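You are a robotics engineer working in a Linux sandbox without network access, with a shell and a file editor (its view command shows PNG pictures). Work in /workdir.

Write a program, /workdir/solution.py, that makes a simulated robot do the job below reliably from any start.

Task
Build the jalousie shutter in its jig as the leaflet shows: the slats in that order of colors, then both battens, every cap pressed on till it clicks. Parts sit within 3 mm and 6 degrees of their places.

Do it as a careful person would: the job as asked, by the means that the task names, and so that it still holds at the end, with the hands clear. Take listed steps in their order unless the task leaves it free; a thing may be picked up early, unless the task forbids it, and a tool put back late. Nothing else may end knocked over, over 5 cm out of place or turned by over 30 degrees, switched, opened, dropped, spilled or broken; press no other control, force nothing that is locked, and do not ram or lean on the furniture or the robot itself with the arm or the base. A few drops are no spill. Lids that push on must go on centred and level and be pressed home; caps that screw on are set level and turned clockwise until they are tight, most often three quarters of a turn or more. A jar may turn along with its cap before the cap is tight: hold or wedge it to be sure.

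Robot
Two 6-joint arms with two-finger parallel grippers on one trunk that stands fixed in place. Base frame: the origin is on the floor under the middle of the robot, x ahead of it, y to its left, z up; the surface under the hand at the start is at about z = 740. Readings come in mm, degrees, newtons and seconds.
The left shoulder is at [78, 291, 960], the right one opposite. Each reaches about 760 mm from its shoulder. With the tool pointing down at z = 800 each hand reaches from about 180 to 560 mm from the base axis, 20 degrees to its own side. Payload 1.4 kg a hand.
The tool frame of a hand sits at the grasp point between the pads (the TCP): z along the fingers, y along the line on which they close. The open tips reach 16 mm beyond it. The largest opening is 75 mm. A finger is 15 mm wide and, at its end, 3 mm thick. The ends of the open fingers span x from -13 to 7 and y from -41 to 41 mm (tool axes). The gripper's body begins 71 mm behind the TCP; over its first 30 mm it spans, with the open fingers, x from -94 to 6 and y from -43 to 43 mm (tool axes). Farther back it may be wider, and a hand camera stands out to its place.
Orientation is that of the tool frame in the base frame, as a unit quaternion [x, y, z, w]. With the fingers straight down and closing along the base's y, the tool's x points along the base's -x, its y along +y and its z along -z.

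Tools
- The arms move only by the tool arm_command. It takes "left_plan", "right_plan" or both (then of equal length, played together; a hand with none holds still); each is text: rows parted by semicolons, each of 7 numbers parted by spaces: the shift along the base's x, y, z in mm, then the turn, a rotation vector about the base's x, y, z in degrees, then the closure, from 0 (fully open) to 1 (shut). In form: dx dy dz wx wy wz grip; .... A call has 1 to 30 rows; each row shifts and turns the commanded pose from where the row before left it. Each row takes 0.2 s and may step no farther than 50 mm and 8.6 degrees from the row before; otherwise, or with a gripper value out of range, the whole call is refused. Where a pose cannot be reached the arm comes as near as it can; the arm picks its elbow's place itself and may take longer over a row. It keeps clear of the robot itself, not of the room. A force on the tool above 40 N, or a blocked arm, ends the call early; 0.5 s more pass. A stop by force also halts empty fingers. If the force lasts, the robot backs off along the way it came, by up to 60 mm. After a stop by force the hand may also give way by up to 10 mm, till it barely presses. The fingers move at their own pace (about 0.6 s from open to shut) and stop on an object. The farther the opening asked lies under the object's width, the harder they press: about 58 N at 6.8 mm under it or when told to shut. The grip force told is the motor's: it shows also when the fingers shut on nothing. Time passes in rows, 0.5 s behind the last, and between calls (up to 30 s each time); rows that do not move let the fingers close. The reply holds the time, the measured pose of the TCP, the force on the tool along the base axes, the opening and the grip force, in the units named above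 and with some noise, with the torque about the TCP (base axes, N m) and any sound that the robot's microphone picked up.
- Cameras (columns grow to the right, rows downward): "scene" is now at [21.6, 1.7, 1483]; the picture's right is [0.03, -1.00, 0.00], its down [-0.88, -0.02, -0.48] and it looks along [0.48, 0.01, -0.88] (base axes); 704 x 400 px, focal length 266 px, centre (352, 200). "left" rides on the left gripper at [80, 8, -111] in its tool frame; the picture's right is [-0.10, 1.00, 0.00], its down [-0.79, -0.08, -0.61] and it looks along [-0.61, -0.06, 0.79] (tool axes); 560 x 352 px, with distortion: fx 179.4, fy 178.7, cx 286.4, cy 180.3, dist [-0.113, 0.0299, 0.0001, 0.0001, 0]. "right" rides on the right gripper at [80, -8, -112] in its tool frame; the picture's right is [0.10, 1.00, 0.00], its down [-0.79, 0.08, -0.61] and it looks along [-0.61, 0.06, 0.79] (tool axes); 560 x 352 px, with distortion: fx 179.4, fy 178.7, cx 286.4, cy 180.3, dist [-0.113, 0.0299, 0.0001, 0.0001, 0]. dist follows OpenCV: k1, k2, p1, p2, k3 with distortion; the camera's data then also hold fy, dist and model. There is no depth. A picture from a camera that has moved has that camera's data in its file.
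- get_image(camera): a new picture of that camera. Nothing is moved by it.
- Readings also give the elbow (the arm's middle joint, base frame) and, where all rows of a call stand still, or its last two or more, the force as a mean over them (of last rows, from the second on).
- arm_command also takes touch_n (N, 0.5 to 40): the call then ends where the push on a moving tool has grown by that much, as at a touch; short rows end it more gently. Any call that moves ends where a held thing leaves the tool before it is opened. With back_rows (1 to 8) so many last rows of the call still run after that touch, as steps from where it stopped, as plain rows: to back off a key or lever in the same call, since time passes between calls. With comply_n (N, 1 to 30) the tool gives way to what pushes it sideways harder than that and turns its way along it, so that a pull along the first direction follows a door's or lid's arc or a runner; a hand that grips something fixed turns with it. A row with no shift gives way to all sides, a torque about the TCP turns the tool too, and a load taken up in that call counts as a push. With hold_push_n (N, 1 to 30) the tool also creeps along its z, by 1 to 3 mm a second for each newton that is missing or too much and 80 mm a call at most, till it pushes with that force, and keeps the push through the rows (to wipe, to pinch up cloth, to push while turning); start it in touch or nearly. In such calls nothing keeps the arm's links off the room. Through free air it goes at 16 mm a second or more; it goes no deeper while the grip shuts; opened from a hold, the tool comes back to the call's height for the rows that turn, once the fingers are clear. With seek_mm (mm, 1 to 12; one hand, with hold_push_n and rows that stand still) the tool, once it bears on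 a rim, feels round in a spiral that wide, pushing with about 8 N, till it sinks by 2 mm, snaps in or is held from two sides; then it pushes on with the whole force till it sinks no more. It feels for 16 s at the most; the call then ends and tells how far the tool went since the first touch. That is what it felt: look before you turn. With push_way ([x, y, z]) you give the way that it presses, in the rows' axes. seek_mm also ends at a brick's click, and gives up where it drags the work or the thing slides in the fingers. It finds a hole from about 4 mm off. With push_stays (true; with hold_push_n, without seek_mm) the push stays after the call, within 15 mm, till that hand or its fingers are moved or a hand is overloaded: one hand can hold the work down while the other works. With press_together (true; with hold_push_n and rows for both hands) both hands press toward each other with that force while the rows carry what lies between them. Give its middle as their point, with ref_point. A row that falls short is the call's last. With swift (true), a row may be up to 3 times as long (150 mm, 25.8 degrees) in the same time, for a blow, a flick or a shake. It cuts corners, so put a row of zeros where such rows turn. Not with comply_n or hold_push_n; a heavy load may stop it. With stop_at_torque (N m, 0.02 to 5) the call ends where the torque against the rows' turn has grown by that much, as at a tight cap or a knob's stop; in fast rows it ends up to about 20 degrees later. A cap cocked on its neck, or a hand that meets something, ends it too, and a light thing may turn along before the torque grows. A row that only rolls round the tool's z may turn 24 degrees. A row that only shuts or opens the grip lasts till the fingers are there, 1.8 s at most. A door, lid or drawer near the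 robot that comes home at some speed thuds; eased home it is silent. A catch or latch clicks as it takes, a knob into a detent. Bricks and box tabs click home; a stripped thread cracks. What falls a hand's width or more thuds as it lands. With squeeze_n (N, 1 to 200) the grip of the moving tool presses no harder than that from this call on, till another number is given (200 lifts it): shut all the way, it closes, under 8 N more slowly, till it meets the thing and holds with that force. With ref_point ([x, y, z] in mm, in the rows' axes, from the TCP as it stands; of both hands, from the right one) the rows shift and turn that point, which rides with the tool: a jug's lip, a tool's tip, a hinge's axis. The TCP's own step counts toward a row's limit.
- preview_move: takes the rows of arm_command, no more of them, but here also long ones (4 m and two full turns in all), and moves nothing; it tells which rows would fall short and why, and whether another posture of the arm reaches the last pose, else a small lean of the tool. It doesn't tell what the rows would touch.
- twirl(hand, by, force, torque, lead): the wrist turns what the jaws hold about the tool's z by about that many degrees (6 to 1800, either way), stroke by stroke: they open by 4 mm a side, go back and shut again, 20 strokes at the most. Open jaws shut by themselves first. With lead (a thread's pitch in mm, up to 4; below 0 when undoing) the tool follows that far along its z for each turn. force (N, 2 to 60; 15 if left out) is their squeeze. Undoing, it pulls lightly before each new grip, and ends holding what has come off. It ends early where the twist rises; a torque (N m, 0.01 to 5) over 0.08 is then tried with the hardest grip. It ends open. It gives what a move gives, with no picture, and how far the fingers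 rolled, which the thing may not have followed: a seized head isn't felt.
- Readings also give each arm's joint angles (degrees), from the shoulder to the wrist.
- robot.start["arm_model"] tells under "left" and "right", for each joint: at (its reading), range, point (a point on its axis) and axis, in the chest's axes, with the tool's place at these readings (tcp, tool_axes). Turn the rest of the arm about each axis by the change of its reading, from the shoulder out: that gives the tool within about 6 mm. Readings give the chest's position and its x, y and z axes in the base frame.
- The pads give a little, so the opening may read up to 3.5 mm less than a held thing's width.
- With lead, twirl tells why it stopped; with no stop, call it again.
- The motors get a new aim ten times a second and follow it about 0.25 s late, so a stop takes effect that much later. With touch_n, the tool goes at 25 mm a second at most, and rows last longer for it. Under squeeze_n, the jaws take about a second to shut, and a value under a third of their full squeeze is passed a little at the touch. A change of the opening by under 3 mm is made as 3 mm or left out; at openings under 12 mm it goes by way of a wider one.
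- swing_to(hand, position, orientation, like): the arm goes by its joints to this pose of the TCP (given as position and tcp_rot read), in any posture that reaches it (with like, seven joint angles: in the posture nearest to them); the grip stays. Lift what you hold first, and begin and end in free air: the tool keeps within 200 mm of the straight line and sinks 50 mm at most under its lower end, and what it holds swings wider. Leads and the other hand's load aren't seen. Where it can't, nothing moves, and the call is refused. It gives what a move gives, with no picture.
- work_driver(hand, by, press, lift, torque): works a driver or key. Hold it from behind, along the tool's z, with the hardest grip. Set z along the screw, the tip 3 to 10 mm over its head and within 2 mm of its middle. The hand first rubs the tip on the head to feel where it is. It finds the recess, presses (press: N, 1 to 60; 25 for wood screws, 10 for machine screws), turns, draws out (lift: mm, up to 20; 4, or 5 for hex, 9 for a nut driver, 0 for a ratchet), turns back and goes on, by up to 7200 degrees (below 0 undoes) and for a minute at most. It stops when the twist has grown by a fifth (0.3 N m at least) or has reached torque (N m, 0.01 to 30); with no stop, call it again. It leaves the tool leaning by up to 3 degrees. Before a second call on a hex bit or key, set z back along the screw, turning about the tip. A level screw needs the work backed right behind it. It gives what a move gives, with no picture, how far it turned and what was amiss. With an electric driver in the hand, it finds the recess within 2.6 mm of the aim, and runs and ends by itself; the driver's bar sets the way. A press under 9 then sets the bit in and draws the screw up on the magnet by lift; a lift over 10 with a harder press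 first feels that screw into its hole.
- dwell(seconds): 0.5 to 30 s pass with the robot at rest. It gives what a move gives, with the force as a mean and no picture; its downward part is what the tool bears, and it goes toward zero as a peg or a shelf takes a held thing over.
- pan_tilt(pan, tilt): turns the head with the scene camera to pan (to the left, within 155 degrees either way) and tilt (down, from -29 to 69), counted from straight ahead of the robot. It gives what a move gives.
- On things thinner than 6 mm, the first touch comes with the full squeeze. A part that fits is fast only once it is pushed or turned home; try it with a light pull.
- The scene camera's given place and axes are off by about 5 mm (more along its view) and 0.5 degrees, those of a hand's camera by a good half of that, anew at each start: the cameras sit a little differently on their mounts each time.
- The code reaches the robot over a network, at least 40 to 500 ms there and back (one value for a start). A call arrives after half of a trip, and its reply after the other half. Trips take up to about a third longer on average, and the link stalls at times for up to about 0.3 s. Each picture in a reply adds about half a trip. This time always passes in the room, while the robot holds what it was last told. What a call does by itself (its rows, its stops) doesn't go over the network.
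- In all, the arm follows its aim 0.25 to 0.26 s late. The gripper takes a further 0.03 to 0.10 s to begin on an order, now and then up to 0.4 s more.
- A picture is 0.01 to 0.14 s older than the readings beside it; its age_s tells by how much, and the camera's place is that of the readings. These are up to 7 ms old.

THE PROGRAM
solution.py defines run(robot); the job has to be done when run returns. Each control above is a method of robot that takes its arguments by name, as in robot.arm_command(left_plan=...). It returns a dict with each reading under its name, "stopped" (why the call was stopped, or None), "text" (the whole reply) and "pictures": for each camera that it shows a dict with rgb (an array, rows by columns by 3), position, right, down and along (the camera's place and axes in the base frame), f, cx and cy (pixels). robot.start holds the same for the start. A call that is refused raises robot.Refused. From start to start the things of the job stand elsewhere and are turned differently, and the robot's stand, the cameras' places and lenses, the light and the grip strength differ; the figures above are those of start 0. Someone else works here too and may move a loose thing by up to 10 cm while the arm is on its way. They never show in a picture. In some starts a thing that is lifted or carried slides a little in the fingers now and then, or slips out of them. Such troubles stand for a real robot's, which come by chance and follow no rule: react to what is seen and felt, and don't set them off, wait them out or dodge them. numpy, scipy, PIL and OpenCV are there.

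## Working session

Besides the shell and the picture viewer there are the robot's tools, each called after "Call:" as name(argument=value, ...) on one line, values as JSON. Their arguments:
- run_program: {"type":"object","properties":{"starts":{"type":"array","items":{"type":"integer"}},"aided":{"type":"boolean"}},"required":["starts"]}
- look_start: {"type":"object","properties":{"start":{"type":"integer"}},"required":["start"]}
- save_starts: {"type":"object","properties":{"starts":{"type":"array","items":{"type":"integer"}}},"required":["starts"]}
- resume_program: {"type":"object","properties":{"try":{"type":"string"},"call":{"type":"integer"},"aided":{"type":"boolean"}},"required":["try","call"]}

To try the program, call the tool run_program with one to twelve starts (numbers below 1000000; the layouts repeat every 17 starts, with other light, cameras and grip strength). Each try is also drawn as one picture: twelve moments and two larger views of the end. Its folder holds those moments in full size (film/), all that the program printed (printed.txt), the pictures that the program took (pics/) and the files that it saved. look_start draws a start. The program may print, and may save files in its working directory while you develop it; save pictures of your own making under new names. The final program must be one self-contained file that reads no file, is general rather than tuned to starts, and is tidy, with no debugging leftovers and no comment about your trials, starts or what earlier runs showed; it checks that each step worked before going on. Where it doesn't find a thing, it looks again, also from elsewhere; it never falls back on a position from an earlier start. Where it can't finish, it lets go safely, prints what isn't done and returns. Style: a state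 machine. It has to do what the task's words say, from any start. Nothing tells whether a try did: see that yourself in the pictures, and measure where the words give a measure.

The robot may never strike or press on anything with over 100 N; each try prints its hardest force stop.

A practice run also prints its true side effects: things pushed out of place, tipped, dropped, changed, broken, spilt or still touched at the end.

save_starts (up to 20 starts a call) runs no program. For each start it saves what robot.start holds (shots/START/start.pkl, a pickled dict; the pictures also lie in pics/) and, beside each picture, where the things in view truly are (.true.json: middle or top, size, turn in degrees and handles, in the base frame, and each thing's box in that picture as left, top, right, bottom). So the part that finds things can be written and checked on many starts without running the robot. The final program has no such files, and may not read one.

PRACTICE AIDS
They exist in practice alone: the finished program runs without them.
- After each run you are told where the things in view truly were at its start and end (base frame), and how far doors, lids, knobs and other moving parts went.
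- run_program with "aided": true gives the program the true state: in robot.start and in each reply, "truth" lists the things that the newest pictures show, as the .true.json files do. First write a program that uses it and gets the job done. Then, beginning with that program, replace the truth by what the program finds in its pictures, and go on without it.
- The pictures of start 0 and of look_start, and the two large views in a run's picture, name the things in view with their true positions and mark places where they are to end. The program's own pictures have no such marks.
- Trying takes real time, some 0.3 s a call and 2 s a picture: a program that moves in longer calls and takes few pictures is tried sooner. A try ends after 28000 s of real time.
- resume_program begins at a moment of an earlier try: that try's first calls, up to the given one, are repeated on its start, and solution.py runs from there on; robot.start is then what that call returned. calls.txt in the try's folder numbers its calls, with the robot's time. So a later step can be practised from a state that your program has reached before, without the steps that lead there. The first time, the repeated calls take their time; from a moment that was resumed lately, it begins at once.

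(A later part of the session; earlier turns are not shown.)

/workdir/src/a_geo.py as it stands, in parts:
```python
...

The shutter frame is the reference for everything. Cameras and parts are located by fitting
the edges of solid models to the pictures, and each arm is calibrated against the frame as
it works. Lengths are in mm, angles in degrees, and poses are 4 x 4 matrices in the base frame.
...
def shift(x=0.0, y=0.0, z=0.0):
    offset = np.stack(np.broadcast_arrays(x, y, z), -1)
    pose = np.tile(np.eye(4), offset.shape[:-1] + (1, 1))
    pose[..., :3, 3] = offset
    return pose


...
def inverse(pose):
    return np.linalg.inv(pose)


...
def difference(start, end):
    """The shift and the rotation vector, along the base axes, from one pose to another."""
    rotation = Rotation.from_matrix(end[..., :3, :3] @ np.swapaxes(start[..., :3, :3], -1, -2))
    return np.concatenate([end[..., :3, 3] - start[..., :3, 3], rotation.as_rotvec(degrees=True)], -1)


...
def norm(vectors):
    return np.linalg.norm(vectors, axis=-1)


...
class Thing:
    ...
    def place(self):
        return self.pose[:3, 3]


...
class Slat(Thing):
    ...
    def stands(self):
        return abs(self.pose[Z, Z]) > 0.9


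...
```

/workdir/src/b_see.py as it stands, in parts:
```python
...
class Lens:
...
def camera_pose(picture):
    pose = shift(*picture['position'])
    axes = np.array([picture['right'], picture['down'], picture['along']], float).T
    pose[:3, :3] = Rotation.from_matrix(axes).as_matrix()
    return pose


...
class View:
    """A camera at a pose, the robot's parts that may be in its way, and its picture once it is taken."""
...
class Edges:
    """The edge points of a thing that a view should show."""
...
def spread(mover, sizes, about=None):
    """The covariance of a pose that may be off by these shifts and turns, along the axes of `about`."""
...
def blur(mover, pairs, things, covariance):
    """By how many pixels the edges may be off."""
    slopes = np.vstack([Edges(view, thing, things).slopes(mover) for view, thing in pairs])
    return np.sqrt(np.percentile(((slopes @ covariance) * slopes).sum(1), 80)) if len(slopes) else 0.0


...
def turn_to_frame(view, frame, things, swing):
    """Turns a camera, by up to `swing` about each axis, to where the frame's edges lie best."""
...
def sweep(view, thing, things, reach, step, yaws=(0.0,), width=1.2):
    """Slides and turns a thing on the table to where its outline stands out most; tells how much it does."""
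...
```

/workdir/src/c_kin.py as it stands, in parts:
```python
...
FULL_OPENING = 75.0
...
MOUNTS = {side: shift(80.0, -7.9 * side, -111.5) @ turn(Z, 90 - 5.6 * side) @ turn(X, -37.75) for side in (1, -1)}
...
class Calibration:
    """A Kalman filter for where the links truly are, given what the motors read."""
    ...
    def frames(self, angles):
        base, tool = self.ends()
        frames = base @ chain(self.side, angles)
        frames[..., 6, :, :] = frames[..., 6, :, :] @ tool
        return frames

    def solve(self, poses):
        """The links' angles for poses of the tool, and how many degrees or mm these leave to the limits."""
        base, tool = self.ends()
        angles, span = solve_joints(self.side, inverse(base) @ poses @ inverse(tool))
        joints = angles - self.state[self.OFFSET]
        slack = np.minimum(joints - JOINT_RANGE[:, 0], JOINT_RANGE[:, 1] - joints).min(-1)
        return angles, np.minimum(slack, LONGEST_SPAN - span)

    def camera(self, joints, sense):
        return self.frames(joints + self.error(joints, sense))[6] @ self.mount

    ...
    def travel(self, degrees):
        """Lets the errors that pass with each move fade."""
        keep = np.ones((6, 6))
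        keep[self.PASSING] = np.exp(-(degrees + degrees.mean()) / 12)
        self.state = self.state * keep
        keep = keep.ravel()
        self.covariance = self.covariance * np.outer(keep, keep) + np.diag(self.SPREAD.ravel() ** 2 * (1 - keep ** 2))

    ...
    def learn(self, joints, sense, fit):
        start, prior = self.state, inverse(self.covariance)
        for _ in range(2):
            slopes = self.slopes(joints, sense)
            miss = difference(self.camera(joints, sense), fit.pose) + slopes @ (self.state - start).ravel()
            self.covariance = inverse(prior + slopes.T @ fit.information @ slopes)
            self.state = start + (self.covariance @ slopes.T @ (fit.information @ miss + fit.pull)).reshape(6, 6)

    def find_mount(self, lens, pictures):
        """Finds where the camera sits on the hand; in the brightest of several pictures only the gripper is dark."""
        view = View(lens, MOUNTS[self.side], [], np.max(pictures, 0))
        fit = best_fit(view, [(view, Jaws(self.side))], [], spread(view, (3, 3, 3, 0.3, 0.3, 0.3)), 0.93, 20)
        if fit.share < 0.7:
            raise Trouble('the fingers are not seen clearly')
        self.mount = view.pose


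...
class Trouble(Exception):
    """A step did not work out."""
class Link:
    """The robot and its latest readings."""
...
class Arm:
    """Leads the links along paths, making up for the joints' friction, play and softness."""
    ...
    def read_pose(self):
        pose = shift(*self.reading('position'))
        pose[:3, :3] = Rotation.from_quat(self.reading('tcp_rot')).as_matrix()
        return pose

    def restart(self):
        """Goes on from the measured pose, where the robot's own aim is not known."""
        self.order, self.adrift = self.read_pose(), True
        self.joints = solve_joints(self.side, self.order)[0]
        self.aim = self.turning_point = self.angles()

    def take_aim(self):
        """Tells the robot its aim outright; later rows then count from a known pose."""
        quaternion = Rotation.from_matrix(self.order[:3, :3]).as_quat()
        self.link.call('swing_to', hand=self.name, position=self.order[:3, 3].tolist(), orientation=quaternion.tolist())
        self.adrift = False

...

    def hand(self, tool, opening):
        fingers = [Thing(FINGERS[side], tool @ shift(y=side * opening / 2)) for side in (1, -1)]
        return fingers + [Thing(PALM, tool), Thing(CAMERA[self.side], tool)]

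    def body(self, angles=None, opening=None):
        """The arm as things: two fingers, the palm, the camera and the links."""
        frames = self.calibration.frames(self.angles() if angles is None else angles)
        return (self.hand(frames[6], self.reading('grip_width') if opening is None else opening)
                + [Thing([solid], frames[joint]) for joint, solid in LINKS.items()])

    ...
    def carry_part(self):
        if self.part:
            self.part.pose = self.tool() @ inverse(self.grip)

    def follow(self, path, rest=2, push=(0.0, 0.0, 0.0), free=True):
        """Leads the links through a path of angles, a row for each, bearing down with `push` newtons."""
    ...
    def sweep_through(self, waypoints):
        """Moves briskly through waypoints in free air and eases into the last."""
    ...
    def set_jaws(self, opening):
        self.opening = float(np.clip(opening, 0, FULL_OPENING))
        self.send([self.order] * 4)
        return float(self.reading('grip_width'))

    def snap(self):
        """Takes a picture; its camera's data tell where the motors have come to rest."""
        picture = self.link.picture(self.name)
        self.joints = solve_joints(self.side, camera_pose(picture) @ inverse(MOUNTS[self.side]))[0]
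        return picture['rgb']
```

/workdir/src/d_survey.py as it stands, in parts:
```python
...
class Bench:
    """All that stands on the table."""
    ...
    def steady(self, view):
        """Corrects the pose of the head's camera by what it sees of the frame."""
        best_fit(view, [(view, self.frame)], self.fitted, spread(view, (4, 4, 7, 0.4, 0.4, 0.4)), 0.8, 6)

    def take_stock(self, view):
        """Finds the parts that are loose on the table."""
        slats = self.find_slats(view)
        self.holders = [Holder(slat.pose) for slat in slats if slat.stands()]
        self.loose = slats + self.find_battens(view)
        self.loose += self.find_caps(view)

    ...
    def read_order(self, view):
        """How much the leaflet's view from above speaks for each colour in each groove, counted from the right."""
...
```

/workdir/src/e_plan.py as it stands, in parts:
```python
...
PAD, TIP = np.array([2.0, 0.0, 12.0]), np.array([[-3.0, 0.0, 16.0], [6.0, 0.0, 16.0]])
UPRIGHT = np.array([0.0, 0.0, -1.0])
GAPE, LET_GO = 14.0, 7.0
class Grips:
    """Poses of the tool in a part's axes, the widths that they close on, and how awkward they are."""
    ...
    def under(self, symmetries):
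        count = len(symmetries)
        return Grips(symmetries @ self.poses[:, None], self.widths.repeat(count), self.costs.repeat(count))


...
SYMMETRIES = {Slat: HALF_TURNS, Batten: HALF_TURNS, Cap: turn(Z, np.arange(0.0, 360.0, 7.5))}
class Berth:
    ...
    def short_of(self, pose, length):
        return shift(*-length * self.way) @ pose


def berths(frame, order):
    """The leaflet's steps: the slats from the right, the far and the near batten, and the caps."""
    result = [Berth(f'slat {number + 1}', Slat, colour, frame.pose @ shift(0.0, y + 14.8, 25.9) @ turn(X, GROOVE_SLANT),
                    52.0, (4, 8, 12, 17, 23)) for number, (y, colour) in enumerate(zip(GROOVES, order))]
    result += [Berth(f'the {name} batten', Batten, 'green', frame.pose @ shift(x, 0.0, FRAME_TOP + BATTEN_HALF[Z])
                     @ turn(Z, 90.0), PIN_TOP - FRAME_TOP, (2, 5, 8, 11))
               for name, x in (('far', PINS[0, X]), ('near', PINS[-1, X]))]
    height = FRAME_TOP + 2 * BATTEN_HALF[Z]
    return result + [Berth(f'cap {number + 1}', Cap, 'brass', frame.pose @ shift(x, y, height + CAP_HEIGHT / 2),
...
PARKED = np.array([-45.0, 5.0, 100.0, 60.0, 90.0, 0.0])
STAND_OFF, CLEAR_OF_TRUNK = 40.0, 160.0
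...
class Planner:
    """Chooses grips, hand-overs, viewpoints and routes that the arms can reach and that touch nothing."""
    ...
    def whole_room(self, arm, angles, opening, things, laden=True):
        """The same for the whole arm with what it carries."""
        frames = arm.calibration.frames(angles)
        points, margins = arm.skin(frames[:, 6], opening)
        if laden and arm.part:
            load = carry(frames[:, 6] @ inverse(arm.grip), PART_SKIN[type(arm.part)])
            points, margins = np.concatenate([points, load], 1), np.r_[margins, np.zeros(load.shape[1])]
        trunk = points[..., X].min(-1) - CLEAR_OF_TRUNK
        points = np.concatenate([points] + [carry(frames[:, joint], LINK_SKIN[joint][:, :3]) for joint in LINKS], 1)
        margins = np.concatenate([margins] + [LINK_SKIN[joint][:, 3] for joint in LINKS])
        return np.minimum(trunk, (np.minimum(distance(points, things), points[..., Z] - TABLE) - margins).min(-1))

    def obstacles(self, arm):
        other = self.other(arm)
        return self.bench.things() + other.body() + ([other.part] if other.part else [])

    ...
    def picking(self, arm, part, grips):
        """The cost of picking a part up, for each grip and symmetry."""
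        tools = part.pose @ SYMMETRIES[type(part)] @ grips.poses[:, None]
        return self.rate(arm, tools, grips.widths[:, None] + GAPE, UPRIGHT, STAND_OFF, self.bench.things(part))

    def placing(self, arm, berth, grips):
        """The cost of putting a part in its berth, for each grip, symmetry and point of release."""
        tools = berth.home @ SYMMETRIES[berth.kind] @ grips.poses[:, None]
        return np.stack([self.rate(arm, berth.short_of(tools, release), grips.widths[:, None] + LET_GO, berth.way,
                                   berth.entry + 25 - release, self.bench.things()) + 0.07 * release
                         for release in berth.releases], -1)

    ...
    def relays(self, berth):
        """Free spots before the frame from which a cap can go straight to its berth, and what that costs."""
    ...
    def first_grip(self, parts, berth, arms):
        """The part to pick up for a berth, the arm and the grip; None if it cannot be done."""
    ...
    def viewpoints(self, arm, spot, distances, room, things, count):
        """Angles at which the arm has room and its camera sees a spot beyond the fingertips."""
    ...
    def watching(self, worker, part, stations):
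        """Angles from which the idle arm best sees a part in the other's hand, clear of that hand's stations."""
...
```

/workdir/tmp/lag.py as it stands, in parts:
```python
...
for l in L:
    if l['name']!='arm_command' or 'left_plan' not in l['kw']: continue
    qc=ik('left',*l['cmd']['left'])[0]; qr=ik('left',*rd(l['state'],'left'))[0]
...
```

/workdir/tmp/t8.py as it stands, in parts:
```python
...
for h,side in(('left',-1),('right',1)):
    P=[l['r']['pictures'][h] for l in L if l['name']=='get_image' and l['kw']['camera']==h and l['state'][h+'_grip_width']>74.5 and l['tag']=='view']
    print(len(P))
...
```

```bash
cd /workdir && python3 - <<'E'
s=open('src/c_kin.py').read()
s=s.replace('''    def hand(self, tool, opening):''','''    def learn(self, fit):
        """Corrects the calibration by a fit of the camera's pose."""
        before = self.angles()
        self.calibration.learn(self.joints, self.sense, fit)
        change = self.angles() - before
        self.aim, self.turning_point = self.aim + change, self.turning_point + change
        self.carry_part()

    def hand(self, tool, opening):''')
open('src/c_kin.py','w').write(s)
E
cat > src/f_job.py <<'E'


# ---------------------------------------------------------------- looking, travelling and gripping

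class Crew:
    """The head and the two arms at work on the bench."""

    def __init__(self, robot):
        self.link, self.chance = Link(robot), np.random.default_rng(1)
        self.arms = [Arm(self.link, 'left'), Arm(self.link, 'right')]
        self.bench = self.planner = None

    def other(self, arm):
        return self.arms[arm is self.arms[0]]

    def things(self):
        return self.bench.things() + [arm.part for arm in self.arms if arm.part]

    def overview(self, pan=0.0, tilt=52.0):
        if norm(np.array(self.link.readings['head pan, tilt']) - (pan, tilt)) > 1:
            self.link.call('pan_tilt', pan=pan, tilt=tilt)
        picture = self.link.picture('scene')
        return View(Lens(picture), camera_pose(picture), self.arms[0].body() + self.arms[1].body(), picture['rgb'])

    def view(self, arm, rgb):
        pose = arm.calibration.camera(arm.joints, arm.sense)
        return View(arm.lens, pose, arm.body()[:3] + self.other(arm).body(), rgb)

    def orient(self, arm, rgb):
        """Corrects an arm's calibration by what its camera shows of the frame; tells whether it could."""
        view, things = self.view(arm, rgb), self.things()
        pairs, doubt = [(view, self.bench.frame), (view, self.bench.pins)], arm.calibration.doubt(arm.joints, arm.sense)
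        if sum(len(Edges(view, thing, things).points) for _, thing in pairs) < 25:
            return False
        lost = blur(view, pairs, things, doubt) > 5
        if lost:
            turn_to_frame(view, self.bench.frame, things, 8)
            doubt = doubt / 4
        fit = best_fit(view, pairs, things, doubt, 0.8, 30 if lost else 4)
        if fit.count < 20 or fit.share < (0.72 if lost else 0.6):
            return False
        arm.learn(fit)
        return True

    def look(self, arm):
        rgb = arm.snap()
        self.orient(arm, rgb)
        return self.view(arm, rgb)

    def go(self, arm, goals, wanted=15):
        """Takes an arm to the first of these angles that it can get to."""
        for goal in goals:
            route = self.planner.route(arm, goal, wanted)
            if route is not None:
                return arm.sweep_through(route)
        raise Trouble(f'the {arm.name} arm finds no free way')

    def go_to(self, arm, pose):
        angles, slack = arm.calibration.solve(pose)
        if slack < 0:
            raise Trouble(f'the {arm.name} arm cannot reach its pose')
        self.go(arm, [angles])

    def park(self, arm):
        if norm(arm.aim - PARKED) > 15:
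            arm.opening = arm.opening if arm.part else FULL_OPENING
            self.go(arm, [PARKED])

    def calibrate(self, arm):
        """Looks at the frame from several sides, to find how the camera sits and how the joints err."""
        arm.calibration = Calibration(arm.side)
        arm.restart()
        middle, shots = self.bench.frame.place() + (0, 0, 30), []
        spots = self.planner.viewpoints(arm, middle, (220, 400), 47, self.planner.obstacles(arm), 150)
        while len(spots) and len(shots) < 7:
            seen = np.array([shot[0] for shot in shots] or [spots.mean(0)])
            novelty = norm((spots[:, None] - seen) * (2, 1.5, 1, 1, 1, 0.6)).min(1)
            index = novelty.argmax() if shots else novelty.argmin()
            route, spots = self.planner.route(arm, spots[index], 40), np.delete(spots, index, 0)
            if route is not None:
                arm.sweep_through(route)
                rgb = arm.snap()
                shots.append((arm.joints, arm.sense, rgb))
        self.go(arm, [PARKED], 40)
        parked = arm.snap(), arm.joints, arm.sense
        arm.calibration.find_mount(arm.lens, [shot[2] for shot in shots] + [parked[0]])
        for _ in range(2):
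            missed = []
            for arm.joints, arm.sense, rgb in shots:
                arm.calibration.travel(np.full(6, 90.0))
                if not self.orient(arm, rgb):
                    missed.append((arm.joints, arm.sense, rgb))
            shots = missed
        arm.calibration.travel(np.full(6, 90.0))
        arm.joints, arm.sense = parked[1:]
        arm.aim = arm.turning_point = arm.angles()
        if len(shots) > 2:
            raise Trouble(f'the {arm.name} camera does not find the frame')

    def locate(self, part, views, covariance):
        """Fits a part to these views; tells whether they show it, and leaves it as it was if not."""
        start = part.pose
        fit = best_fit(part, [(view, part) for view in views], self.things(), covariance, 0.8, 12)
        if fit.count >= 8 and fit.share >= 0.55:
            return True
        part.pose = start
        return False

    def spot(self, part, view, reach):
        """Finds a resting part again within some reach of where it was; its holder moves with it."""
        start = part.pose
        sweep(view, part, self.things(), reach, reach / 8, (0,) if isinstance(part, Cap) else np.arange(-4, 4.1, 2))
        if not self.locate(part, [view], spread(part, (1.5, 1.5, 1, 0.3, 0.3, 1.2))):
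            part.pose = start
            return False
        if isinstance(part, Slat) and part.stands():
            for thing in self.bench.holders + self.bench.loose:
                if isinstance(thing, Holder) or (isinstance(thing, Slat) and thing.stands() and thing is not part):
                    thing.pose = part.pose @ inverse(start) @ thing.pose
        return True

    def close_on(self, arm, part, grip, way):
        """Brings a hand that stands off along a way onto a part, and shuts it."""
        arm.settle(part.pose @ grip.poses[0], way)
        width = arm.set_jaws(0.0)
        if not -4.5 < width - grip.widths[0] < 2.5:
            arm.set_jaws(grip.widths[0] + GAPE)
            raise Trouble(f'the grip missed the part and shut to {width:.0f} mm')
        arm.part, arm.grip, arm.width = part, grip.poses[0], grip.widths[0]

    def let_go(self, arm, way, length):
        """Opens a hand a little and draws it back along a way."""
        arm.part = None
        arm.set_jaws(arm.width + LET_GO)
        arm.width = 0.0
        arm.line(shift(*-length * way) @ arm.tool(), 8)

    def slip(self, arm, size):
        """The covariance of a held part, that may have slid between the pads by about this much."""
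        pad = arm.tool() @ shift(*PAD)
        tilts = (1.0, 1.0) if isinstance(arm.part, Slat) else (2.0, 2.0)
        return spread(arm.part, (size, 0.6, size, tilts[0], 1.5 * size, tilts[1]), pad)

    def measure(self, arm, size):
        """Finds, with both hands' cameras, how a part sits in the fingers."""
        views = [self.look(self.other(arm)), self.look(arm)]
        if not self.locate(arm.part, views, self.slip(arm, size)):
            raise Trouble('the part is not seen in the hand')
        arm.grip = inverse(arm.part.pose) @ arm.tool()


# ---------------------------------------------------------------- the job

class Job:
    """The state machine: each state is a method that returns the next state."""
    SETBACKS = 14

    def __init__(self, robot):
        self.crew = Crew(robot)
        self.todo, self.calibrated, self.setbacks = None, [], 0
        self.part = self.arm = self.grip = self.berth = self.target = None
        self.state = self.find_bench

    def run(self):
        while self.state:
            self.step()

    def step(self):
        try:
            self.state = self.state()
        except Trouble as trouble:
            print(f'{self.state.__name__}: {trouble}')
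            self.setbacks += 1
            self.state = self.give_up if self.setbacks > self.SETBACKS else self.recover

    def find_bench(self):
        crew = self.crew
        for arm in crew.arms:
            arm.sweep_through([PARKED])
        view = crew.overview()
        crew.bench = Bench(view)
        crew.bench.take_stock(view)
        crew.planner = Planner(crew.arms, crew.bench, crew.chance)
        self.votes = crew.bench.read_order(view)
        return self.calibrate

    def calibrate(self):
        for arm in self.crew.arms:
            if arm not in self.calibrated:
                self.crew.calibrate(arm)
                self.calibrated.append(arm)
        return self.read_leaflet

    def read_leaflet(self):
        crew, bench = self.crew, self.crew.bench
        panel = carry(bench.leaflet.pose, np.array([[0.0, -155.0, 65.0]]))[0]
        arm = crew.arms[int(panel[Y] < 0)]
        spots = crew.planner.viewpoints(arm, panel, (230, 380), 30, crew.planner.obstacles(arm), 60)
        cameras = arm.calibration.frames(spots)[:, 6] @ arm.calibration.mount
        crew.go(arm, spots[np.argsort(norm(cameras[:, :3, 3] - (panel - 230 * bench.leaflet.pose[:3, X])))])
        view = crew.look(arm)
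        best_fit(bench.leaflet, [(view, bench.leaflet)], crew.things(), spread(bench.leaflet, (3, 3, 2, 0.3, 0.5, 0.7)), 0.7, 8)
        self.votes = self.votes + 2 * bench.read_order(view)
        order = [SLAT_COLOURS[index] for index in self.votes.argmax(1)]
        if sorted(order) != sorted(SLAT_COLOURS * 2):
            raise Trouble('the order of the colours is not clear')
        print('the leaflet shows, from the right:', ', '.join(order))
        self.todo = berths(bench.frame, order)
        return self.survey

    def survey(self):
        crew = self.crew
        if not self.todo:
            return self.finish
        for arm in crew.arms:
            crew.park(arm)
        view = crew.overview()
        crew.bench.steady(view)
        crew.bench.take_stock(view)
        crew.planner = Planner(crew.arms, crew.bench, crew.chance)
        return self.choose

    def choose(self):
        self.berth = self.todo[0]
        parts = [part for part in self.crew.bench.loose if part.colour == self.berth.colour]
        if not parts:
            raise Trouble(f'no part for {self.berth.name} is in sight')
        choice = self.crew.planner.first_grip(parts[:4], self.berth, self.crew.arms)
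        if choice is None:
            raise Trouble(f'no grip brings a part to {self.berth.name}')
        self.part, self.arm, self.grip = choice
        return self.pick

    def pick(self):
        crew, arm, part = self.crew, self.arm, self.part
        arm.opening = FULL_OPENING
        crew.go_to(arm, shift(z=STAND_OFF + 10) @ part.pose @ self.best_turn().poses[0])
        view = crew.look(arm)
        if not crew.spot(part, view, 16):
            crew.bench.mirages.append(part.place())
            raise Trouble('the part is not where it was seen')
        for thing in crew.bench.loose:
            if thing is not part and not isinstance(thing, Slat) and norm(thing.place() - part.place()) < 220:
                crew.spot(thing, view, 10)
        grip = self.best_turn()
        arm.opening = grip.widths[0] + GAPE
        crew.go_to(arm, shift(z=STAND_OFF - 10) @ part.pose @ grip.poses[0])
        arm.settle(shift(z=18.0) @ part.pose @ grip.poses[0], UPRIGHT)
        if not crew.spot(part, crew.look(arm), 4):
            raise Trouble('the part is no longer in its place')
        crew.close_on(arm, part, grip, UPRIGHT)
        crew.bench.loose.remove(part)
        arm.line(shift(z=STAND_OFF) @ arm.tool(), 6)
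        return self.carry

    def best_turn(self):
        """The chosen grip, turned by the part's symmetry that suits its place best."""
        costs = self.crew.planner.picking(self.arm, self.part, self.grip)[0]
        if not np.isfinite(costs.min()):
            raise Trouble('the part cannot be gripped as planned')
        return self.grip.under(SYMMETRIES[type(self.part)])[costs.argmin()]

    def carry(self):
        crew, arm, planner = self.crew, self.arm, self.crew.planner
        held = Grips(arm.grip, arm.width, 0.0)
        direct = planner.placing(arm, self.berth, held).min()
        if direct < 5:
            return self.present
        if self.berth.kind is Cap:
            if np.isfinite(direct):
                return self.present
            return self.set_down
        self.swap = planner.hand_over(arm, self.berth, 1)
        if np.isfinite(direct) and (self.swap is None or direct < self.swap[0] + 1):
            return self.present
        self.swap = self.swap or planner.hand_over(arm, self.berth, 2)
        if self.swap is None:
            raise Trouble('the part cannot be passed on')
        return self.hand_over

    def hand_over(self):
        crew, giver, taker, part = self.crew, self.arm, self.crew.other(self.arm), self.part
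        _, grip, meeting = self.swap
        crew.go_to(giver, meeting @ giver.grip)
        taker.opening = FULL_OPENING
        crew.go_to(taker, part.pose @ grip.poses[0] @ shift(z=-STAND_OFF - 15))
        for back, size in ((STAND_OFF + 15, 2.0), (22, 0.7)):
            tool = part.pose @ grip.poses[0]
            taker.settle(tool @ shift(z=-back), tool[:3, Z])
            view = crew.look(taker)
            if not crew.locate(part, [view], crew.slip(giver, size) + spread(part, (size,) * 3 + (0.5,) * 3)):
                raise Trouble('the part is not seen in the other hand')
            giver.grip = inverse(part.pose) @ giver.tool()
            taker.opening = grip.widths[0] + GAPE
        crew.close_on(taker, part, grip, tool[:3, Z])
        crew.let_go(giver, giver.tool()[:3, Z], STAND_OFF + 15)
        self.arm = taker
        crew.park(giver)
        return self.carry

    def set_down(self):
        crew, arm = self.crew, self.arm
        held = Grips(arm.grip, arm.width, 0.0)
        options = [(crew.planner.placing(arm, spot, held)[0, :, 0] + cost, spot) for spot, cost in crew.planner.relays(self.berth)]
        costs, spot = min(options, key=lambda option: option[0].min())
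        tool = spot.home @ SYMMETRIES[Cap][costs.argmin()] @ arm.grip
        crew.go_to(arm, shift(z=25.0) @ tool)
        crew.look(arm)
        arm.line(shift(z=-1.0) @ tool, 3, free=False)
        crew.let_go(arm, UPRIGHT, STAND_OFF)
        return self.survey

    def present(self):
        """Holds the part before its berth, and brings the other hand's camera to watch."""
        crew, arm, berth = self.crew, self.arm, self.berth
        costs = crew.planner.placing(arm, berth, Grips(arm.grip, arm.width, 0.0))[0]
        symmetry, release = np.unravel_index(costs.argmin(), costs.shape)
        self.target, self.release = berth.home @ SYMMETRIES[berth.kind][symmetry], berth.releases[release]
        stations = [berth.short_of(self.target, length) @ arm.grip for length in (berth.entry + 25, self.release)]
        crew.go_to(arm, stations[0])
        arm.settle(berth.short_of(self.target, berth.entry + 12) @ arm.grip, berth.way)
        watcher = crew.other(arm)
        watcher.opening = FULL_OPENING
        crew.go(watcher, crew.planner.watching(arm, self.part, arm.calibration.solve(np.array(stations))[0]))
        crew.measure(arm, 2.5)
        return self.insert

    def insert(self):
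        crew, arm, berth, part = self.crew, self.arm, self.berth, self.part
        poised = berth.short_of(self.target, berth.entry + 3)
        for _ in range(4):
            arm.settle(poised @ arm.grip, berth.way)
            crew.measure(arm, 0.7)
            if berth.miss(part.pose, poised) < 0.5:
                break
        if berth.kind is Cap:
            return self.press
        arm.line(berth.short_of(self.target, berth.entry - 9) @ arm.grip, 1.5, free=False)
        crew.measure(arm, 1.5)
        arm.line(berth.short_of(self.target, self.release) @ arm.grip, 3, free=False)
        crew.let_go(arm, berth.way, berth.entry + 10 - self.release)
        return self.check

    def press(self):
        crew, arm, berth = self.crew, self.arm, self.berth
        heard = arm.line(self.target @ arm.grip, 1.0, free=False)
        for force in (8, 16, 24, 30):
            if 'click' not in heard:
                heard = arm.follow([arm.aim], push=force * berth.way, free=False)
        arm.follow([arm.aim], free=False)
        crew.let_go(arm, berth.way, 25)
        return self.check

    def check(self):
        crew, berth, part = self.crew, self.berth, self.part
        part.pose = self.target
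        views = [crew.look(arm) for arm in crew.arms]
        seen = crew.locate(part, views, spread(part, (1, 1, 2, 1, 1, 1), part.pose))
        crew.bench.fitted.append(part)
        self.todo.pop(0)
        crew.park(crew.other(self.arm))
        return self.survey

    def recover(self):
        return self.give_up

    def give_up(self):
        print('not done:', ', '.join(berth.name for berth in self.todo or []))

    def finish(self):
        for arm in self.crew.arms:
            self.crew.park(arm)
        print('the shutter is built')


def run(robot):
    Job(robot).run()
E
python3 - <<'E'
s=open('/workdir/src/e_plan.py').read()
s=s.replace('''        return shift(*-length * self.way) @ pose

''','''        return shift(*-length * self.way) @ pose

    def miss(self, pose, wanted):
        """By how much a part's leading end is off the way that it should take."""
        corners = carry(wanted, self.kind.SOLID.corners)
        leading = self.kind.SOLID.corners[corners @ self.way > (corners @ self.way).max() - 1]
        if self.kind is Cap:
            leading = leading.mean(0, keepdims=True)
        return norm(np.cross(carry(pose, leading) - carry(wanted, leading), self.way)).max()

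''')
open('/workdir/src/e_plan.py','w').write(s)
E
cat > src/z_dev.py <<'E'


# ================================================================ DEV ONLY
import pickle, time, os, sys, traceback
np.set_printoptions(suppress=True, linewidth=220, precision=2)
DEV = dict(calls=0, log=None, n=0, job=None, t0=time.time(), truth={}, t=0.0)
def dlog(*a):
    if DEV['log'] is None: DEV['log'] = open('dev.txt', 'w')
    print('[%d %.0fs/%.0fs]' % (DEV['calls'], DEV['t'], time.time() - DEV['t0']), *a, file=DEV['log'], flush=True)
def _overlay(view, edge_list, text, k=2):
    im = cv2.resize(np.clip(view.rgb, 0, 255).astype(np.uint8)[..., ::-1], None, fx=k, fy=k, interpolation=cv2.INTER_CUBIC)
    im = np.ascontiguousarray(im)
    for e in edge_list:
        for p, o, t in zip(e.pixels, e.offsets, e.trust):
            c = tuple(int(round(v * 16)) for v in (p + .5) * k - .5)
            cv2.circle(im, c, 20, (0, 255, 0) if t > 0.25 and abs(o) < 0.8 else (255, 0, 255), -1, cv2.LINE_AA, 4)
    if im.shape[1] != 704 * k: im = np.ascontiguousarray(im[::-1, ::-1])
    cv2.putText(im, text, (4, 18), 0, .6, (0, 255, 255), 1)
    return im
_best_fit = best_fit
def best_fit(mover, pairs, things, covariance, enough, tries):
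    start = mover.pose
    fit = _best_fit(mover, pairs, things, covariance, enough, tries)
    DEV['n'] += 1
    kind = type(pairs[0][1]).__name__
    d = difference(start, fit.pose)
    each = [(int(((np.abs(e.offsets) < .8) & (e.trust > .25)).sum()), len(e.points)) for e in fit.edges]
    text = 'f%03d %s n=%d share=%.2f' % (DEV['n'], kind, fit.count, fit.share)
    dlog('   ', text, each, 'moved', d, 'sd', np.sqrt(np.diag(fit.covariance)))
    os.makedirs('ov', exist_ok=True)
    views = list(dict.fromkeys(v for v, _ in pairs))
    cv2.imwrite('ov/f%03d.jpg' % DEV['n'], np.vstack([_overlay(v, [e for e in fit.edges if e.view is v], text) for v in views]), [1, 88])
    return fit
_call, _picture = Link.call, Link.picture
def _note_truth(r):
    for t in r.get('truth') or []:
        DEV['truth'].setdefault(t['name'], {})[tuple(t['centre'])] = (DEV['calls'], t)
def call(self, control, **kw):
    DEV['calls'] += 1
    try: r = _call(self, control, **kw)
    except Trouble as e:
        dlog('REFUSED', control, kw, e); raise
    DEV['t'] = r['t']
    known = ('t:', 'left_', 'right_', 'chest', 'head', 'left joints', 'right joints')
    extra = [l for l in r['text'].split('\n') if not l.startswith(known)]
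    side = 'left' if 'left_plan' in kw or kw.get('hand') == 'left' else 'right'
    rows = kw.get(side + '_plan', '').count(';') + 1
    dlog('      call', control, side, rows, {k: v for k, v in kw.items() if 'plan' not in k and k not in ('position', 'orientation', 'hand')} or '', 'F', r[side + '_force'], 'w', r[side + '_grip_width'], r['stopped'] or '', extra or '')
    return r
def picture(self, camera):
    DEV['calls'] += 1
    r = self.robot.get_image(camera=camera)
    DEV['last_truth'] = r.get('truth')
    dlog('      picture', camera)
    return r['pictures'][camera]
Link.call, Link.picture = call, picture
_settle = Arm.settle
def settle(self, pose, *a, **k):
    r = _settle(self, pose, *a, **k)
    dlog('    settled', self.name, difference(pose, self.tool()), 'q', self.joints.round())
    return r
Arm.settle = settle
_line = Arm.line
def line(self, pose, *a, **k):
    r = _line(self, pose, *a, **k)
    dlog('    line end', self.name, difference(pose, self.tool()))
    return r
Arm.line = line
_locate = Crew.locate
def locate(self, part, views, covariance):
    r = _locate(self, part, views, covariance)
    job = DEV['job']
    rel = part.place() - self.bench.frame.place()
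    msg = ''
    T = DEV.get('last_truth') or []
    F = DEV.setdefault('F', None)
    for t in T:
        if t['name'] == 'shutter frame' and F is None: F = DEV['F'] = np.r_[t['centre'][:2], TABLE]
    key = {Slat: 'slat', Batten: 'batten', Cap: 'cap'}[type(part)]
    c = [np.array(t['centre']) - F for t in T if t['name'].endswith(key)] if F is not None else []
    if c:
        rel = carry(inverse(self.bench.frame.pose), part.place()[None])[0]
        msg = 'truth err %s' % (rel - min(c, key=lambda p: norm(p - rel))).round(1)
    if job.target is not None and job.state.__name__ in ('present', 'insert', 'check', 'press', 'align', 'push_home'):
        msg += ' in berth axes %s' % difference(np.eye(4), inverse(job.berth.home) @ part.pose @ inverse(job.target) @ job.berth.home)
    dlog('    locate', r, rel.round(1), msg)
    return r
Crew.locate = locate
class _Pickler(pickle.Pickler):
    def persistent_id(self, obj):
        if obj is DEV['robot']: return ('robot',)
        if isinstance(obj, type) and globals().get(obj.__name__) is obj and obj.__module__ == Job.__module__: return ('class', obj.__name__)
class _Unpickler(pickle.Unpickler):
    def persistent_load(self, key):
        return DEV['robot'] if key[0] == 'robot' else globals()[key[1]]
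_step = Job.step
def step(self):
    name = self.state.__name__
    os.makedirs('ck', exist_ok=True)
    try:
        with open('ck/%d.pkl' % DEV['calls'], 'wb') as f: _Pickler(f).dump((self, DEV['n'], DEV.get('F')))
    except Exception as e: dlog('no checkpoint', e)
    dlog('STATE', name, getattr(self.berth, 'name', ''), getattr(self.arm, 'name', ''))
    if STOP and eval(STOP): self.state = None; return
    _step(self)
    if name == 'choose' and self.grip is not None:
        P = self.grip.poses[0]
        dlog('   chose', self.arm.name, self.part.place().round(), 'pad', carry(P, PAD[None])[0].round(), 'z', P[:3, 2], 'cost', self.grip.costs)
    if name in ('survey', 'find_bench') and self.crew.bench:
        dlog('   stock', ' '.join('%s%s' % (p.colour[:2], carry(inverse(self.crew.bench.frame.pose), p.place()[None])[0].round().astype(int).tolist()) for p in self.crew.bench.loose))
    if name == 'calibrate':
        for arm in self.crew.arms: dlog('   calibration', arm.name, 'mount', difference(MOUNTS[arm.side], arm.calibration.mount), '\n', arm.calibration.state)
Job.step = step
_print = print
def print(*a, **k):
    _print(*a, **k)
    if 'file' not in k: dlog('PRINT', *a)
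def run(robot):
    DEV['robot'] = robot
    if RESUME:
        with open(RESUME, 'rb') as f: job, DEV['n'], DEV['F'] = _Unpickler(f).load()
        DEV['calls'] = int(os.path.basename(RESUME)[:-4])
        if PATCH: exec(PATCH)
    else: job = Job(robot)
    DEV['job'] = job
    try: job.run()
    except Exception:
        dlog(traceback.format_exc()); _print(traceback.format_exc()[-700:])
    _print('real %.0f s, robot %.0f s, calls %d' % (time.time() - DEV['t0'], DEV['t'], DEV['calls']))
E
cat > build.py <<'E'
import sys,glob
args=dict(a.split('=',1) for a in sys.argv[1:] if '=' in a)
src=''.join(open(f).read() for f in sorted(glob.glob('/workdir/src/[a-h]_*.py')))
if 'final' not in sys.argv:
    src+='\nRESUME, STOP, PATCH = %r, %r, %r\n'%(args.get('resume') and '/workdir/runs/'+args['resume'],args.get('stop'),args.get('patch'))+open('/workdir/src/z_dev.py').read()
    if 'extra' in args: src+=open(args['extra']).read()
compile(src,'solution.py','exec')
open('/workdir/solution.py','w').write(src); print(len(src.split('\n')),'lines')
E
python3 build.py "stop=name=='survey' and len(self.todo)<12"
```

```text
1865 lines
```

Call:
run_program(starts=[0], aided=true)

```text
start 0: the program ran to its end; ended at 215 s after 85 calls; force stops 0; side effects: none; picture: runs/009_start0/film.png
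truly, at the start (base frame, mm): blue slat middle [510.0, 336.0, 771.0], turned -79.0 degrees; yellow slat middle [481.0, 493.0, 771.0], turned -79.0 degrees; red slat middle [503.0, 375.0, 771.0], turned -79.0 degrees; yellow slat middle [518.0, 297.0, 771.0], turned -79.0 degrees; blue slat middle [488.0, 454.0, 771.0], turned -79.0 degrees; red slat middle [495.0, 415.0, 771.0], turned -79.0 degrees; green batten middle [579.0, -150.0, 744.0], turned -6.0 degrees; green batten middle [600.0, -235.0, 744.0], turned 0.0 degrees; brass dome cap middle [488.0, -429.0, 747.0], turned -158.0 degrees; brass dome cap middle [440.0, -284.0, 747.0], turned 88.0 degrees; brass dome cap middle [265.0, -111.0, 747.0], turned -110.0 degrees; brass dome cap middle [533.0, -291.0, 747.0], turned -156.0 degrees; shutter frame middle [545.0, 80.0, 773.0], turned -90.0 degrees; slat holder middle [499.0, 395.0, 751.0], turned -79.0 degrees
truly, at the end (base frame, mm): blue slat middle [510.0, 336.0, 771.0], turned -79.0 degrees; yellow slat middle [481.0, 493.0, 771.0], turned -79.0 degrees; red slat middle [503.0, 375.0, 771.0], turned -79.0 degrees; yellow slat middle [518.0, 297.0, 771.0], turned -79.0 degrees; blue slat middle [488.0, 454.0, 771.0], turned -79.0 degrees; red slat middle [545.0, -9.0, 765.0], turned -90.0 degrees; green batten middle [579.0, -150.0, 744.0], turned -6.0 degrees; green batten middle [600.0, -235.0, 744.0], turned 0.0 degrees; brass dome cap middle [488.0, -429.0, 747.0], turned -158.0 degrees; brass dome cap middle [440.0, -284.0, 747.0], turned 88.0 degrees; brass dome cap middle [265.0, -111.0, 747.0], turned -110.0 degrees; brass dome cap middle [533.0, -291.0, 747.0], turned -156.0 degrees; shutter frame middle [545.0, 80.0, 773.0], turned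 -90.0 degrees; leaflet middle [782.0, 135.0, 873.0], turned -85.0 degrees; yellow fork post middle [600.0, -725.0, 835.0], turned -90.0 degrees; yellow fork post middle [600.0, -785.0, 835.0], turned -90.0 degrees
the leaflet shows, from the right: red, blue, yellow, red, yellow, blue
real 157 s, robot 214 s, calls 85
```

```bash
cd /workdir && wc -l src/*.py && grep -v "call arm_command.*w [0-9.]*  *$" runs/009_start0/dev.txt | grep -v picture | cut -c1-230
```

```text
  269 src/a_geo.py
  235 src/b_see.py
   67 src/base0.py
  369 src/c_kin.py
  140 src/d_survey.py
  343 src/e_plan.py
  377 src/f_job.py
  129 src/z_dev.py
 1929 total
[0 0s/0s] STATE find_bench  
[1 1s/0s]       call swing_to left 1  F [-0.2, 0.0, -0.1] w 75.0  
[3 6s/3s]       call swing_to right 1  F [-0.2, 0.5, -0.6] w 75.0  
[5 11s/5s]       call pan_tilt right 1 {'pan': 0.0, 'tilt': 52.0} F [-4.4, 4.1, -1.8] w 75.0  
[6 11s/7s]     f001 Frame n=277 share=0.97 [(277, 287)] moved [-4.12 -2.04 10.06 -0.05  0.11  0.05] sd [2.14 3.09 2.32 0.19 0.18 0.14]
[6 11s/8s]    stock re[-42, 297, 31] ye[-65, 414, 31] bl[-57, 375, 31] re[-50, 336, 31] bl[-34, 257, 31] ye[-26, 218, 31] gr[57, -315, 4] gr[35, -230, 4] br[-282, -191, 6] br[-55, -510, 6] br[-12, -370, 6] br[-104, -363, 6]
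[6 11s/8s] STATE calibrate  
[7 14s/9s]       call swing_to left 1  F [0.7, 0.2, -0.1] w 75.0  
[25 62s/38s]     f002 Jaws n=68 share=0.85 [(68, 80)] moved [-2.18 -0.38 -0.49  0.2   0.06  0.09] sd [0.52 0.76 0.23 0.22 0.25 0.27]
[25 62s/38s]     f003 Frame n=296 share=0.97 [(223, 229), (73, 76)] moved [ 6.3  -3.19 -0.5   0.52  1.05  0.28] sd [0.32 0.34 0.55 0.09 0.12 0.05]
[25 62s/38s]     f004 Frame n=290 share=0.89 [(228, 243), (62, 84)] moved [-2.6  -2.98 -0.16 -0.4  -0.77  0.39] sd [0.45 0.3  0.35 0.06 0.1  0.07]
[25 62s/39s]     f005 Frame n=224 share=0.92 [(153, 160), (71, 84)] moved [ 1.29 -1.65 -3.25  0.87 -0.53  0.2 ] sd [0.29 0.71 0.47 0.05 0.12 0.13]
[25 62s/39s]     f006 Frame n=314 share=0.88 [(254, 269), (60, 89)] moved [ 0.28 -1.12 -1.49 -0.29 -0.16 -0.08] sd [0.18 0.14 0.21 0.04 0.07 0.04]
[25 62s/40s]     f007 Frame n=300 share=0.87 [(240, 255), (60, 89)] moved [ 0.27 -0.1   0.14  0.06 -0.06 -0.13] sd [0.36 0.38 0.56 0.06 0.1  0.06]
[25 62s/40s]     f008 Frame n=352 share=0.96 [(270, 271), (82, 94)] moved [ 0.29  0.11 -0.32  0.09 -0.01  0.06] sd [0.31 0.36 0.51 0.06 0.08 0.05]
[25 62s/40s]     f009 Frame n=239 share=0.94 [(181, 189), (58, 66)] moved [ 0.37 -0.08 -0.33  0.2   0.1  -0.04] sd [0.33 0.36 0.51 0.08 0.09 0.05]
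[26 65s/41s]       call swing_to right 1  F [0.4, 0.4, 0.4] w 75.0  
[44 113s/70s]     f010 Jaws n=68 share=0.85 [(68, 80)] moved [ 3.2  -2.36 -3.52 -0.16 -0.21  0.09] sd [0.55 0.77 0.25 0.22 0.26 0.27]
[44 113s/70s]     f011 Frame n=311 share=0.94 [(254, 264), (57, 66)] moved [ 0.69 -8.97 -2.41  0.63 -1.11  1.05] sd [0.26 0.18 0.51 0.08 0.1  0.04]
[44 113s/70s]     f012 Frame n=79 share=0.73 [(21, 23), (58, 85)] moved [-0.29 -1.75  5.54 -0.12 -0.27  0.26] sd [0.8  0.96 1.29 0.18 0.28 0.12]
[44 113s/71s]     f013 Frame n=318 share=0.88 [(256, 277), (62, 84)] moved [ 0.86 -1.03  1.79  0.1  -0.72 -0.51] sd [0.46 0.26 0.33 0.05 0.1  0.07]
[44 113s/71s]     f014 Frame n=203 share=0.91 [(132, 139), (71, 85)] moved [-0.4  -0.76 -3.27 -0.71 -0.06  0.28] sd [0.46 0.5  0.55 0.06 0.15 0.11]
[44 113s/71s]     f015 Frame n=349 share=0.95 [(265, 275), (84, 94)] moved [-0.03  0.95 -0.59  0.06 -0.03 -0.08] sd [0.26 0.51 0.43 0.06 0.08 0.07]
[44 113s/71s]     f016 Frame n=249 share=0.86 [(198, 221), (51, 68)] moved [ 0.56 -0.84 -0.04 -0.05 -0.01 -0.1 ] sd [0.49 0.36 0.6  0.08 0.12 0.05]
[44 113s/71s]     f017 Frame n=290 share=0.90 [(234, 240), (56, 84)] moved [-0.66 -0.37  0.53 -0.08  0.12  0.03] sd [0.39 0.3  0.39 0.05 0.09 0.06]
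[44 113s/71s]    calibration left mount [-2.18 -0.38 -0.49  0.2   0.06  0.09] 
 [[ 9.56 -8.4   3.75 -0.   -0.48  0.3 ]
 [-0.2   0.21  0.25  0.52 -0.69 -1.7 ]
 [ 0.    0.01 -0.01  0.39  0.4   0.13]
 [ 0.15  0.02  0.05  0.06  0.05  0.09]
 [ 0.21  0.5   0.43  0.1  -0.41  0.23]
 [ 0.    0.    0.   -0.    0.   -0.  ]]
[44 113s/71s]    calibration right mount [ 3.2  -2.36 -3.52 -0.16 -0.21  0.09] 
 [[ -2.88 -11.38   4.51  -0.25  -0.8    0.28]
 [ -0.96   0.03  -0.12  -2.03  -2.68   1.14]
 [  0.     0.04   0.01   0.18   0.39   0.11]
 [  0.14   0.05   0.03   0.05   0.1    0.08]
 [ -0.18   0.07  -0.01   0.18  -0.02   0.17]
 [  0.    -0.     0.     0.     0.     0.  ]]
[44 113s/71s] STATE read_leaflet  
[46 121s/75s]     f018 Frame n=34 share=0.97 [(9, 9), (25, 26)] moved [-0.55  0.14  0.03 -0.06  0.06  0.07] sd [0.47 0.33 0.5  0.14 0.11 0.12]
[46 121s/76s]     f019 Leaflet n=85 share=0.90 [(85, 94)] moved [ 0.37  2.33 -1.45  0.72 -0.14  0.43] sd [0.98 0.64 1.1  0.15 0.34 0.28]
[46 121s/76s] PRINT the leaflet shows, from the right: red, blue, yellow, red, yellow, blue
[46 121s/76s] STATE survey  
[48 128s/79s]     f020 Frame n=278 share=0.97 [(278, 287)] moved [-4.12 -2.03 10.06 -0.05  0.11  0.04] sd [2.14 3.09 2.32 0.19 0.18 0.14]
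[48 128s/81s]    stock re[-49, 336, 31] ye[-63, 415, 31] bl[-56, 375, 31] re[-42, 297, 31] bl[-35, 257, 31] ye[-28, 218, 31] gr[57, -315, 4] gr[35, -230, 4] br[-55, -510, 6] br[-282, -191, 6] br[-12, -370, 6] br[-104, -363, 6]
[48 128s/81s] STATE choose  
[48 128s/82s]    chose left [499. 407. 771.] pad [-36.   0.  14.] z [ 0.82  0.   -0.57] cost [6.5]
[48 128s/82s] STATE pick slat 1 left
[50 135s/85s]     f021 Frame n=116 share=0.94 [(95, 102), (21, 21)] moved [ 0.9  -0.54  1.03 -0.03 -0.28 -0.14] sd [0.57 0.45 0.35 0.11 0.08 0.07]
[50 135s/86s]     f022 Slat n=47 share=1.00 [(47, 47)] moved [-0.03  0.67 -0.32 -0.03  0.    0.53] sd [0.89 0.19 0.69 0.25 0.28 0.16]
[50 135s/86s]     locate True [-46.9 334.6  30.7] truth err [ 3.1 -0.4 -0.3]
[54 145s/90s]     settled left [-0.44 -1.21  0.39 -0.21 -0.01 -0.06] q [-17.  21. 144. -40.  86.  -2.]
[55 145s/91s]     f023 Frame n=31 share=0.91 [(12, 13), (19, 21)] moved [ 0.39 -0.14  0.42 -0.02 -0.13 -0.05] sd [0.67 0.47 0.37 0.14 0.11 0.08]
[55 145s/91s]     f024 Slat n=40 share=0.85 [(40, 47)] moved [ 0.01 -0.19 -0.56 -0.   -0.12 -0.19] sd [1.37 0.29 0.58 0.26 0.27 0.17]
[55 145s/91s]     locate True [-46.9 334.9  30.1] truth err [ 3.1 -0.1 -0.9]
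[58 153s/95s]     settled left [ 0.13  0.72  0.86  0.19 -0.02  0.07] q [-17.  26. 144. -45.  86.  -2.]
[60 157s/99s]     line end left [ 0.9  -1.1   0.5  -0.04  0.09  0.02]
[60 157s/99s] STATE carry slat 1 left
[60 157s/99s] STATE present slat 1 left
[65 174s/114s]     settled left [ 0.41  0.14 -0.74  0.15  0.19  0.22] q [ 53.  69.  44.  41. 149.  23.]
[67 180s/121s]     f025 Frame n=126 share=0.61 [(95, 149), (31, 56)] moved [-0.22  0.88  0.77 -0.02 -0.23  0.04] sd [0.5  0.68 0.66 0.08 0.11 0.09]
[68 180s/123s]     f026 Frame n=194 share=0.90 [(153, 165), (41, 51)] moved [-0.74  0.67 -1.47  0.28  0.22 -0.07] sd [0.26 0.14 0.26 0.06 0.09 0.05]
[68 180s/123s]     f027 Slat n=80 share=0.83 [(52, 56), (28, 40)] moved [-2.82 -0.77  1.33  0.77 -0.24 -0.1 ] sd [0.5  0.45 0.36 0.45 0.33 0.35]
[68 180s/123s]     locate True [  -2.9 -126.6   77. ] truth err [ 0.1  0.4 -0. ] in berth axes [-2.95 -0.53 62.74  1.17  0.16 -0.15]
[68 180s/123s] STATE insert slat 1 left
[71 189s/130s]     settled left [-0.74  0.04 -0.06 -0.03  0.21  0.2 ] q [ 53.  67.  49.  37. 148.  23.]
[72 189s/131s]     f028 Frame n=120 share=0.59 [(92, 151), (28, 52)] moved [-0.15  1.18 -0.64  0.02 -0.05  0.05] sd [0.46 0.53 0.6  0.07 0.1  0.08]
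[73 189s/133s]     f029 Frame n=201 share=0.91 [(155, 169), (46, 51)] moved [-0.32  0.21 -0.39  0.1   0.09 -0.04] sd [0.24 0.13 0.22 0.05 0.07 0.05]
[73 189s/133s]     f030 Slat n=79 share=0.87 [(55, 56), (24, 35)] moved [-0.02 -0.12 -0.04  0.5   0.01 -0.13] sd [0.41 0.44 0.33 0.48 0.3  0.37]
[73 189s/133s]     locate True [  -0.5 -121.7   70.2] truth err [-0.5  0.3  0.2] in berth axes [-0.51 -0.45 54.35  0.61  0.28 -0.22]
[74 193s/135s]     settled left [-0.48  0.32 -0.12 -0.06 -0.08 -0.24] q [ 52.  66.  51.  35. 148.  22.]
[75 193s/136s]     f031 Frame n=122 share=0.60 [(94, 151), (28, 53)] moved [-0.17  1.18 -0.6   0.02 -0.05  0.05] sd [0.46 0.54 0.6  0.07 0.1  0.08]
[76 193s/138s]     f032 Frame n=194 share=0.89 [(156, 168), (38, 51)] moved [-0.18  0.03 -0.13  0.06  0.05 -0.03] sd [0.22 0.12 0.2  0.05 0.07 0.04]
[76 193s/138s]     f033 Slat n=74 share=0.81 [(53, 56), (21, 35)] moved [ 0.08 -0.04 -0.09  0.22 -0.05 -0.09] sd [0.4  0.44 0.33 0.5  0.32 0.38]
[76 193s/138s]     locate True [  -0.2 -121.6   70.7] truth err [-0.2 -0.6  0.7] in berth axes [-0.16 -0.05 54.7   0.29 -0.17 -0.22]
[77 197s/141s]     line end left [ 0.52  0.66 -0.41  0.47  0.13  0.14]
[78 197s/142s]     f034 Frame n=119 share=0.60 [(93, 149), (26, 50)] moved [-0.15  1.19 -0.73  0.03 -0.04  0.05] sd [0.46 0.52 0.58 0.06 0.1  0.08]
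[79 197s/143s]     f035 Frame n=171 share=0.93 [(134, 141), (37, 42)] moved [ 0.11  0.06 -0.23 -0.02  0.    0.02] sd [0.26 0.12 0.18 0.06 0.07 0.04]
[79 197s/144s]     f036 Slat n=60 share=0.82 [(47, 49), (13, 24)] moved [-0.32 -0.47  0.35  0.52 -0.1  -0.55] sd [0.49 0.56 0.41 0.57 0.36 0.47]
[79 197s/144s]     locate True [   0.5 -114.4   60.8] truth err [-0.5 -0.4  0.8] in berth axes [ 0.46  0.15 42.46  0.96 -0.2  -0.45]
[80 202s/148s]     line end left [-1.45  0.37  0.16  0.46  0.18 -0.45]
[82 206s/150s]     line end left [-0.65 -1.27  2.67 -0.6  -0.27  0.18]
[82 206s/150s] STATE check slat 1 left
[83 206s/151s]     f037 Frame n=214 share=0.86 [(161, 181), (53, 67)] moved [-0.23  0.25  0.    0.12  0.05  0.  ] sd [0.22 0.12 0.25 0.05 0.07 0.04]
[84 206s/153s]     f038 Frame n=188 share=0.78 [(152, 179), (36, 63)] moved [-0.19 -0.09  0.17 -0.05  0.1  -0.06] sd [0.46 0.47 0.54 0.06 0.09 0.07]
[84 206s/153s]     f039 Slat n=32 share=0.70 [(11, 24), (21, 22)] moved [ 0.32  1.75 -2.13  1.02  0.73  0.22] sd [1.   0.58 0.58 0.67 0.62 0.64]
[84 206s/153s]     locate True [  0.3 -88.5  23.8] truth err [ 0.3  0.5 -1.2] in berth axes [ 0.32  0.21 -2.75  1.02  0.72 -0.23]
[85 214s/157s] STATE survey slat 1 left
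```

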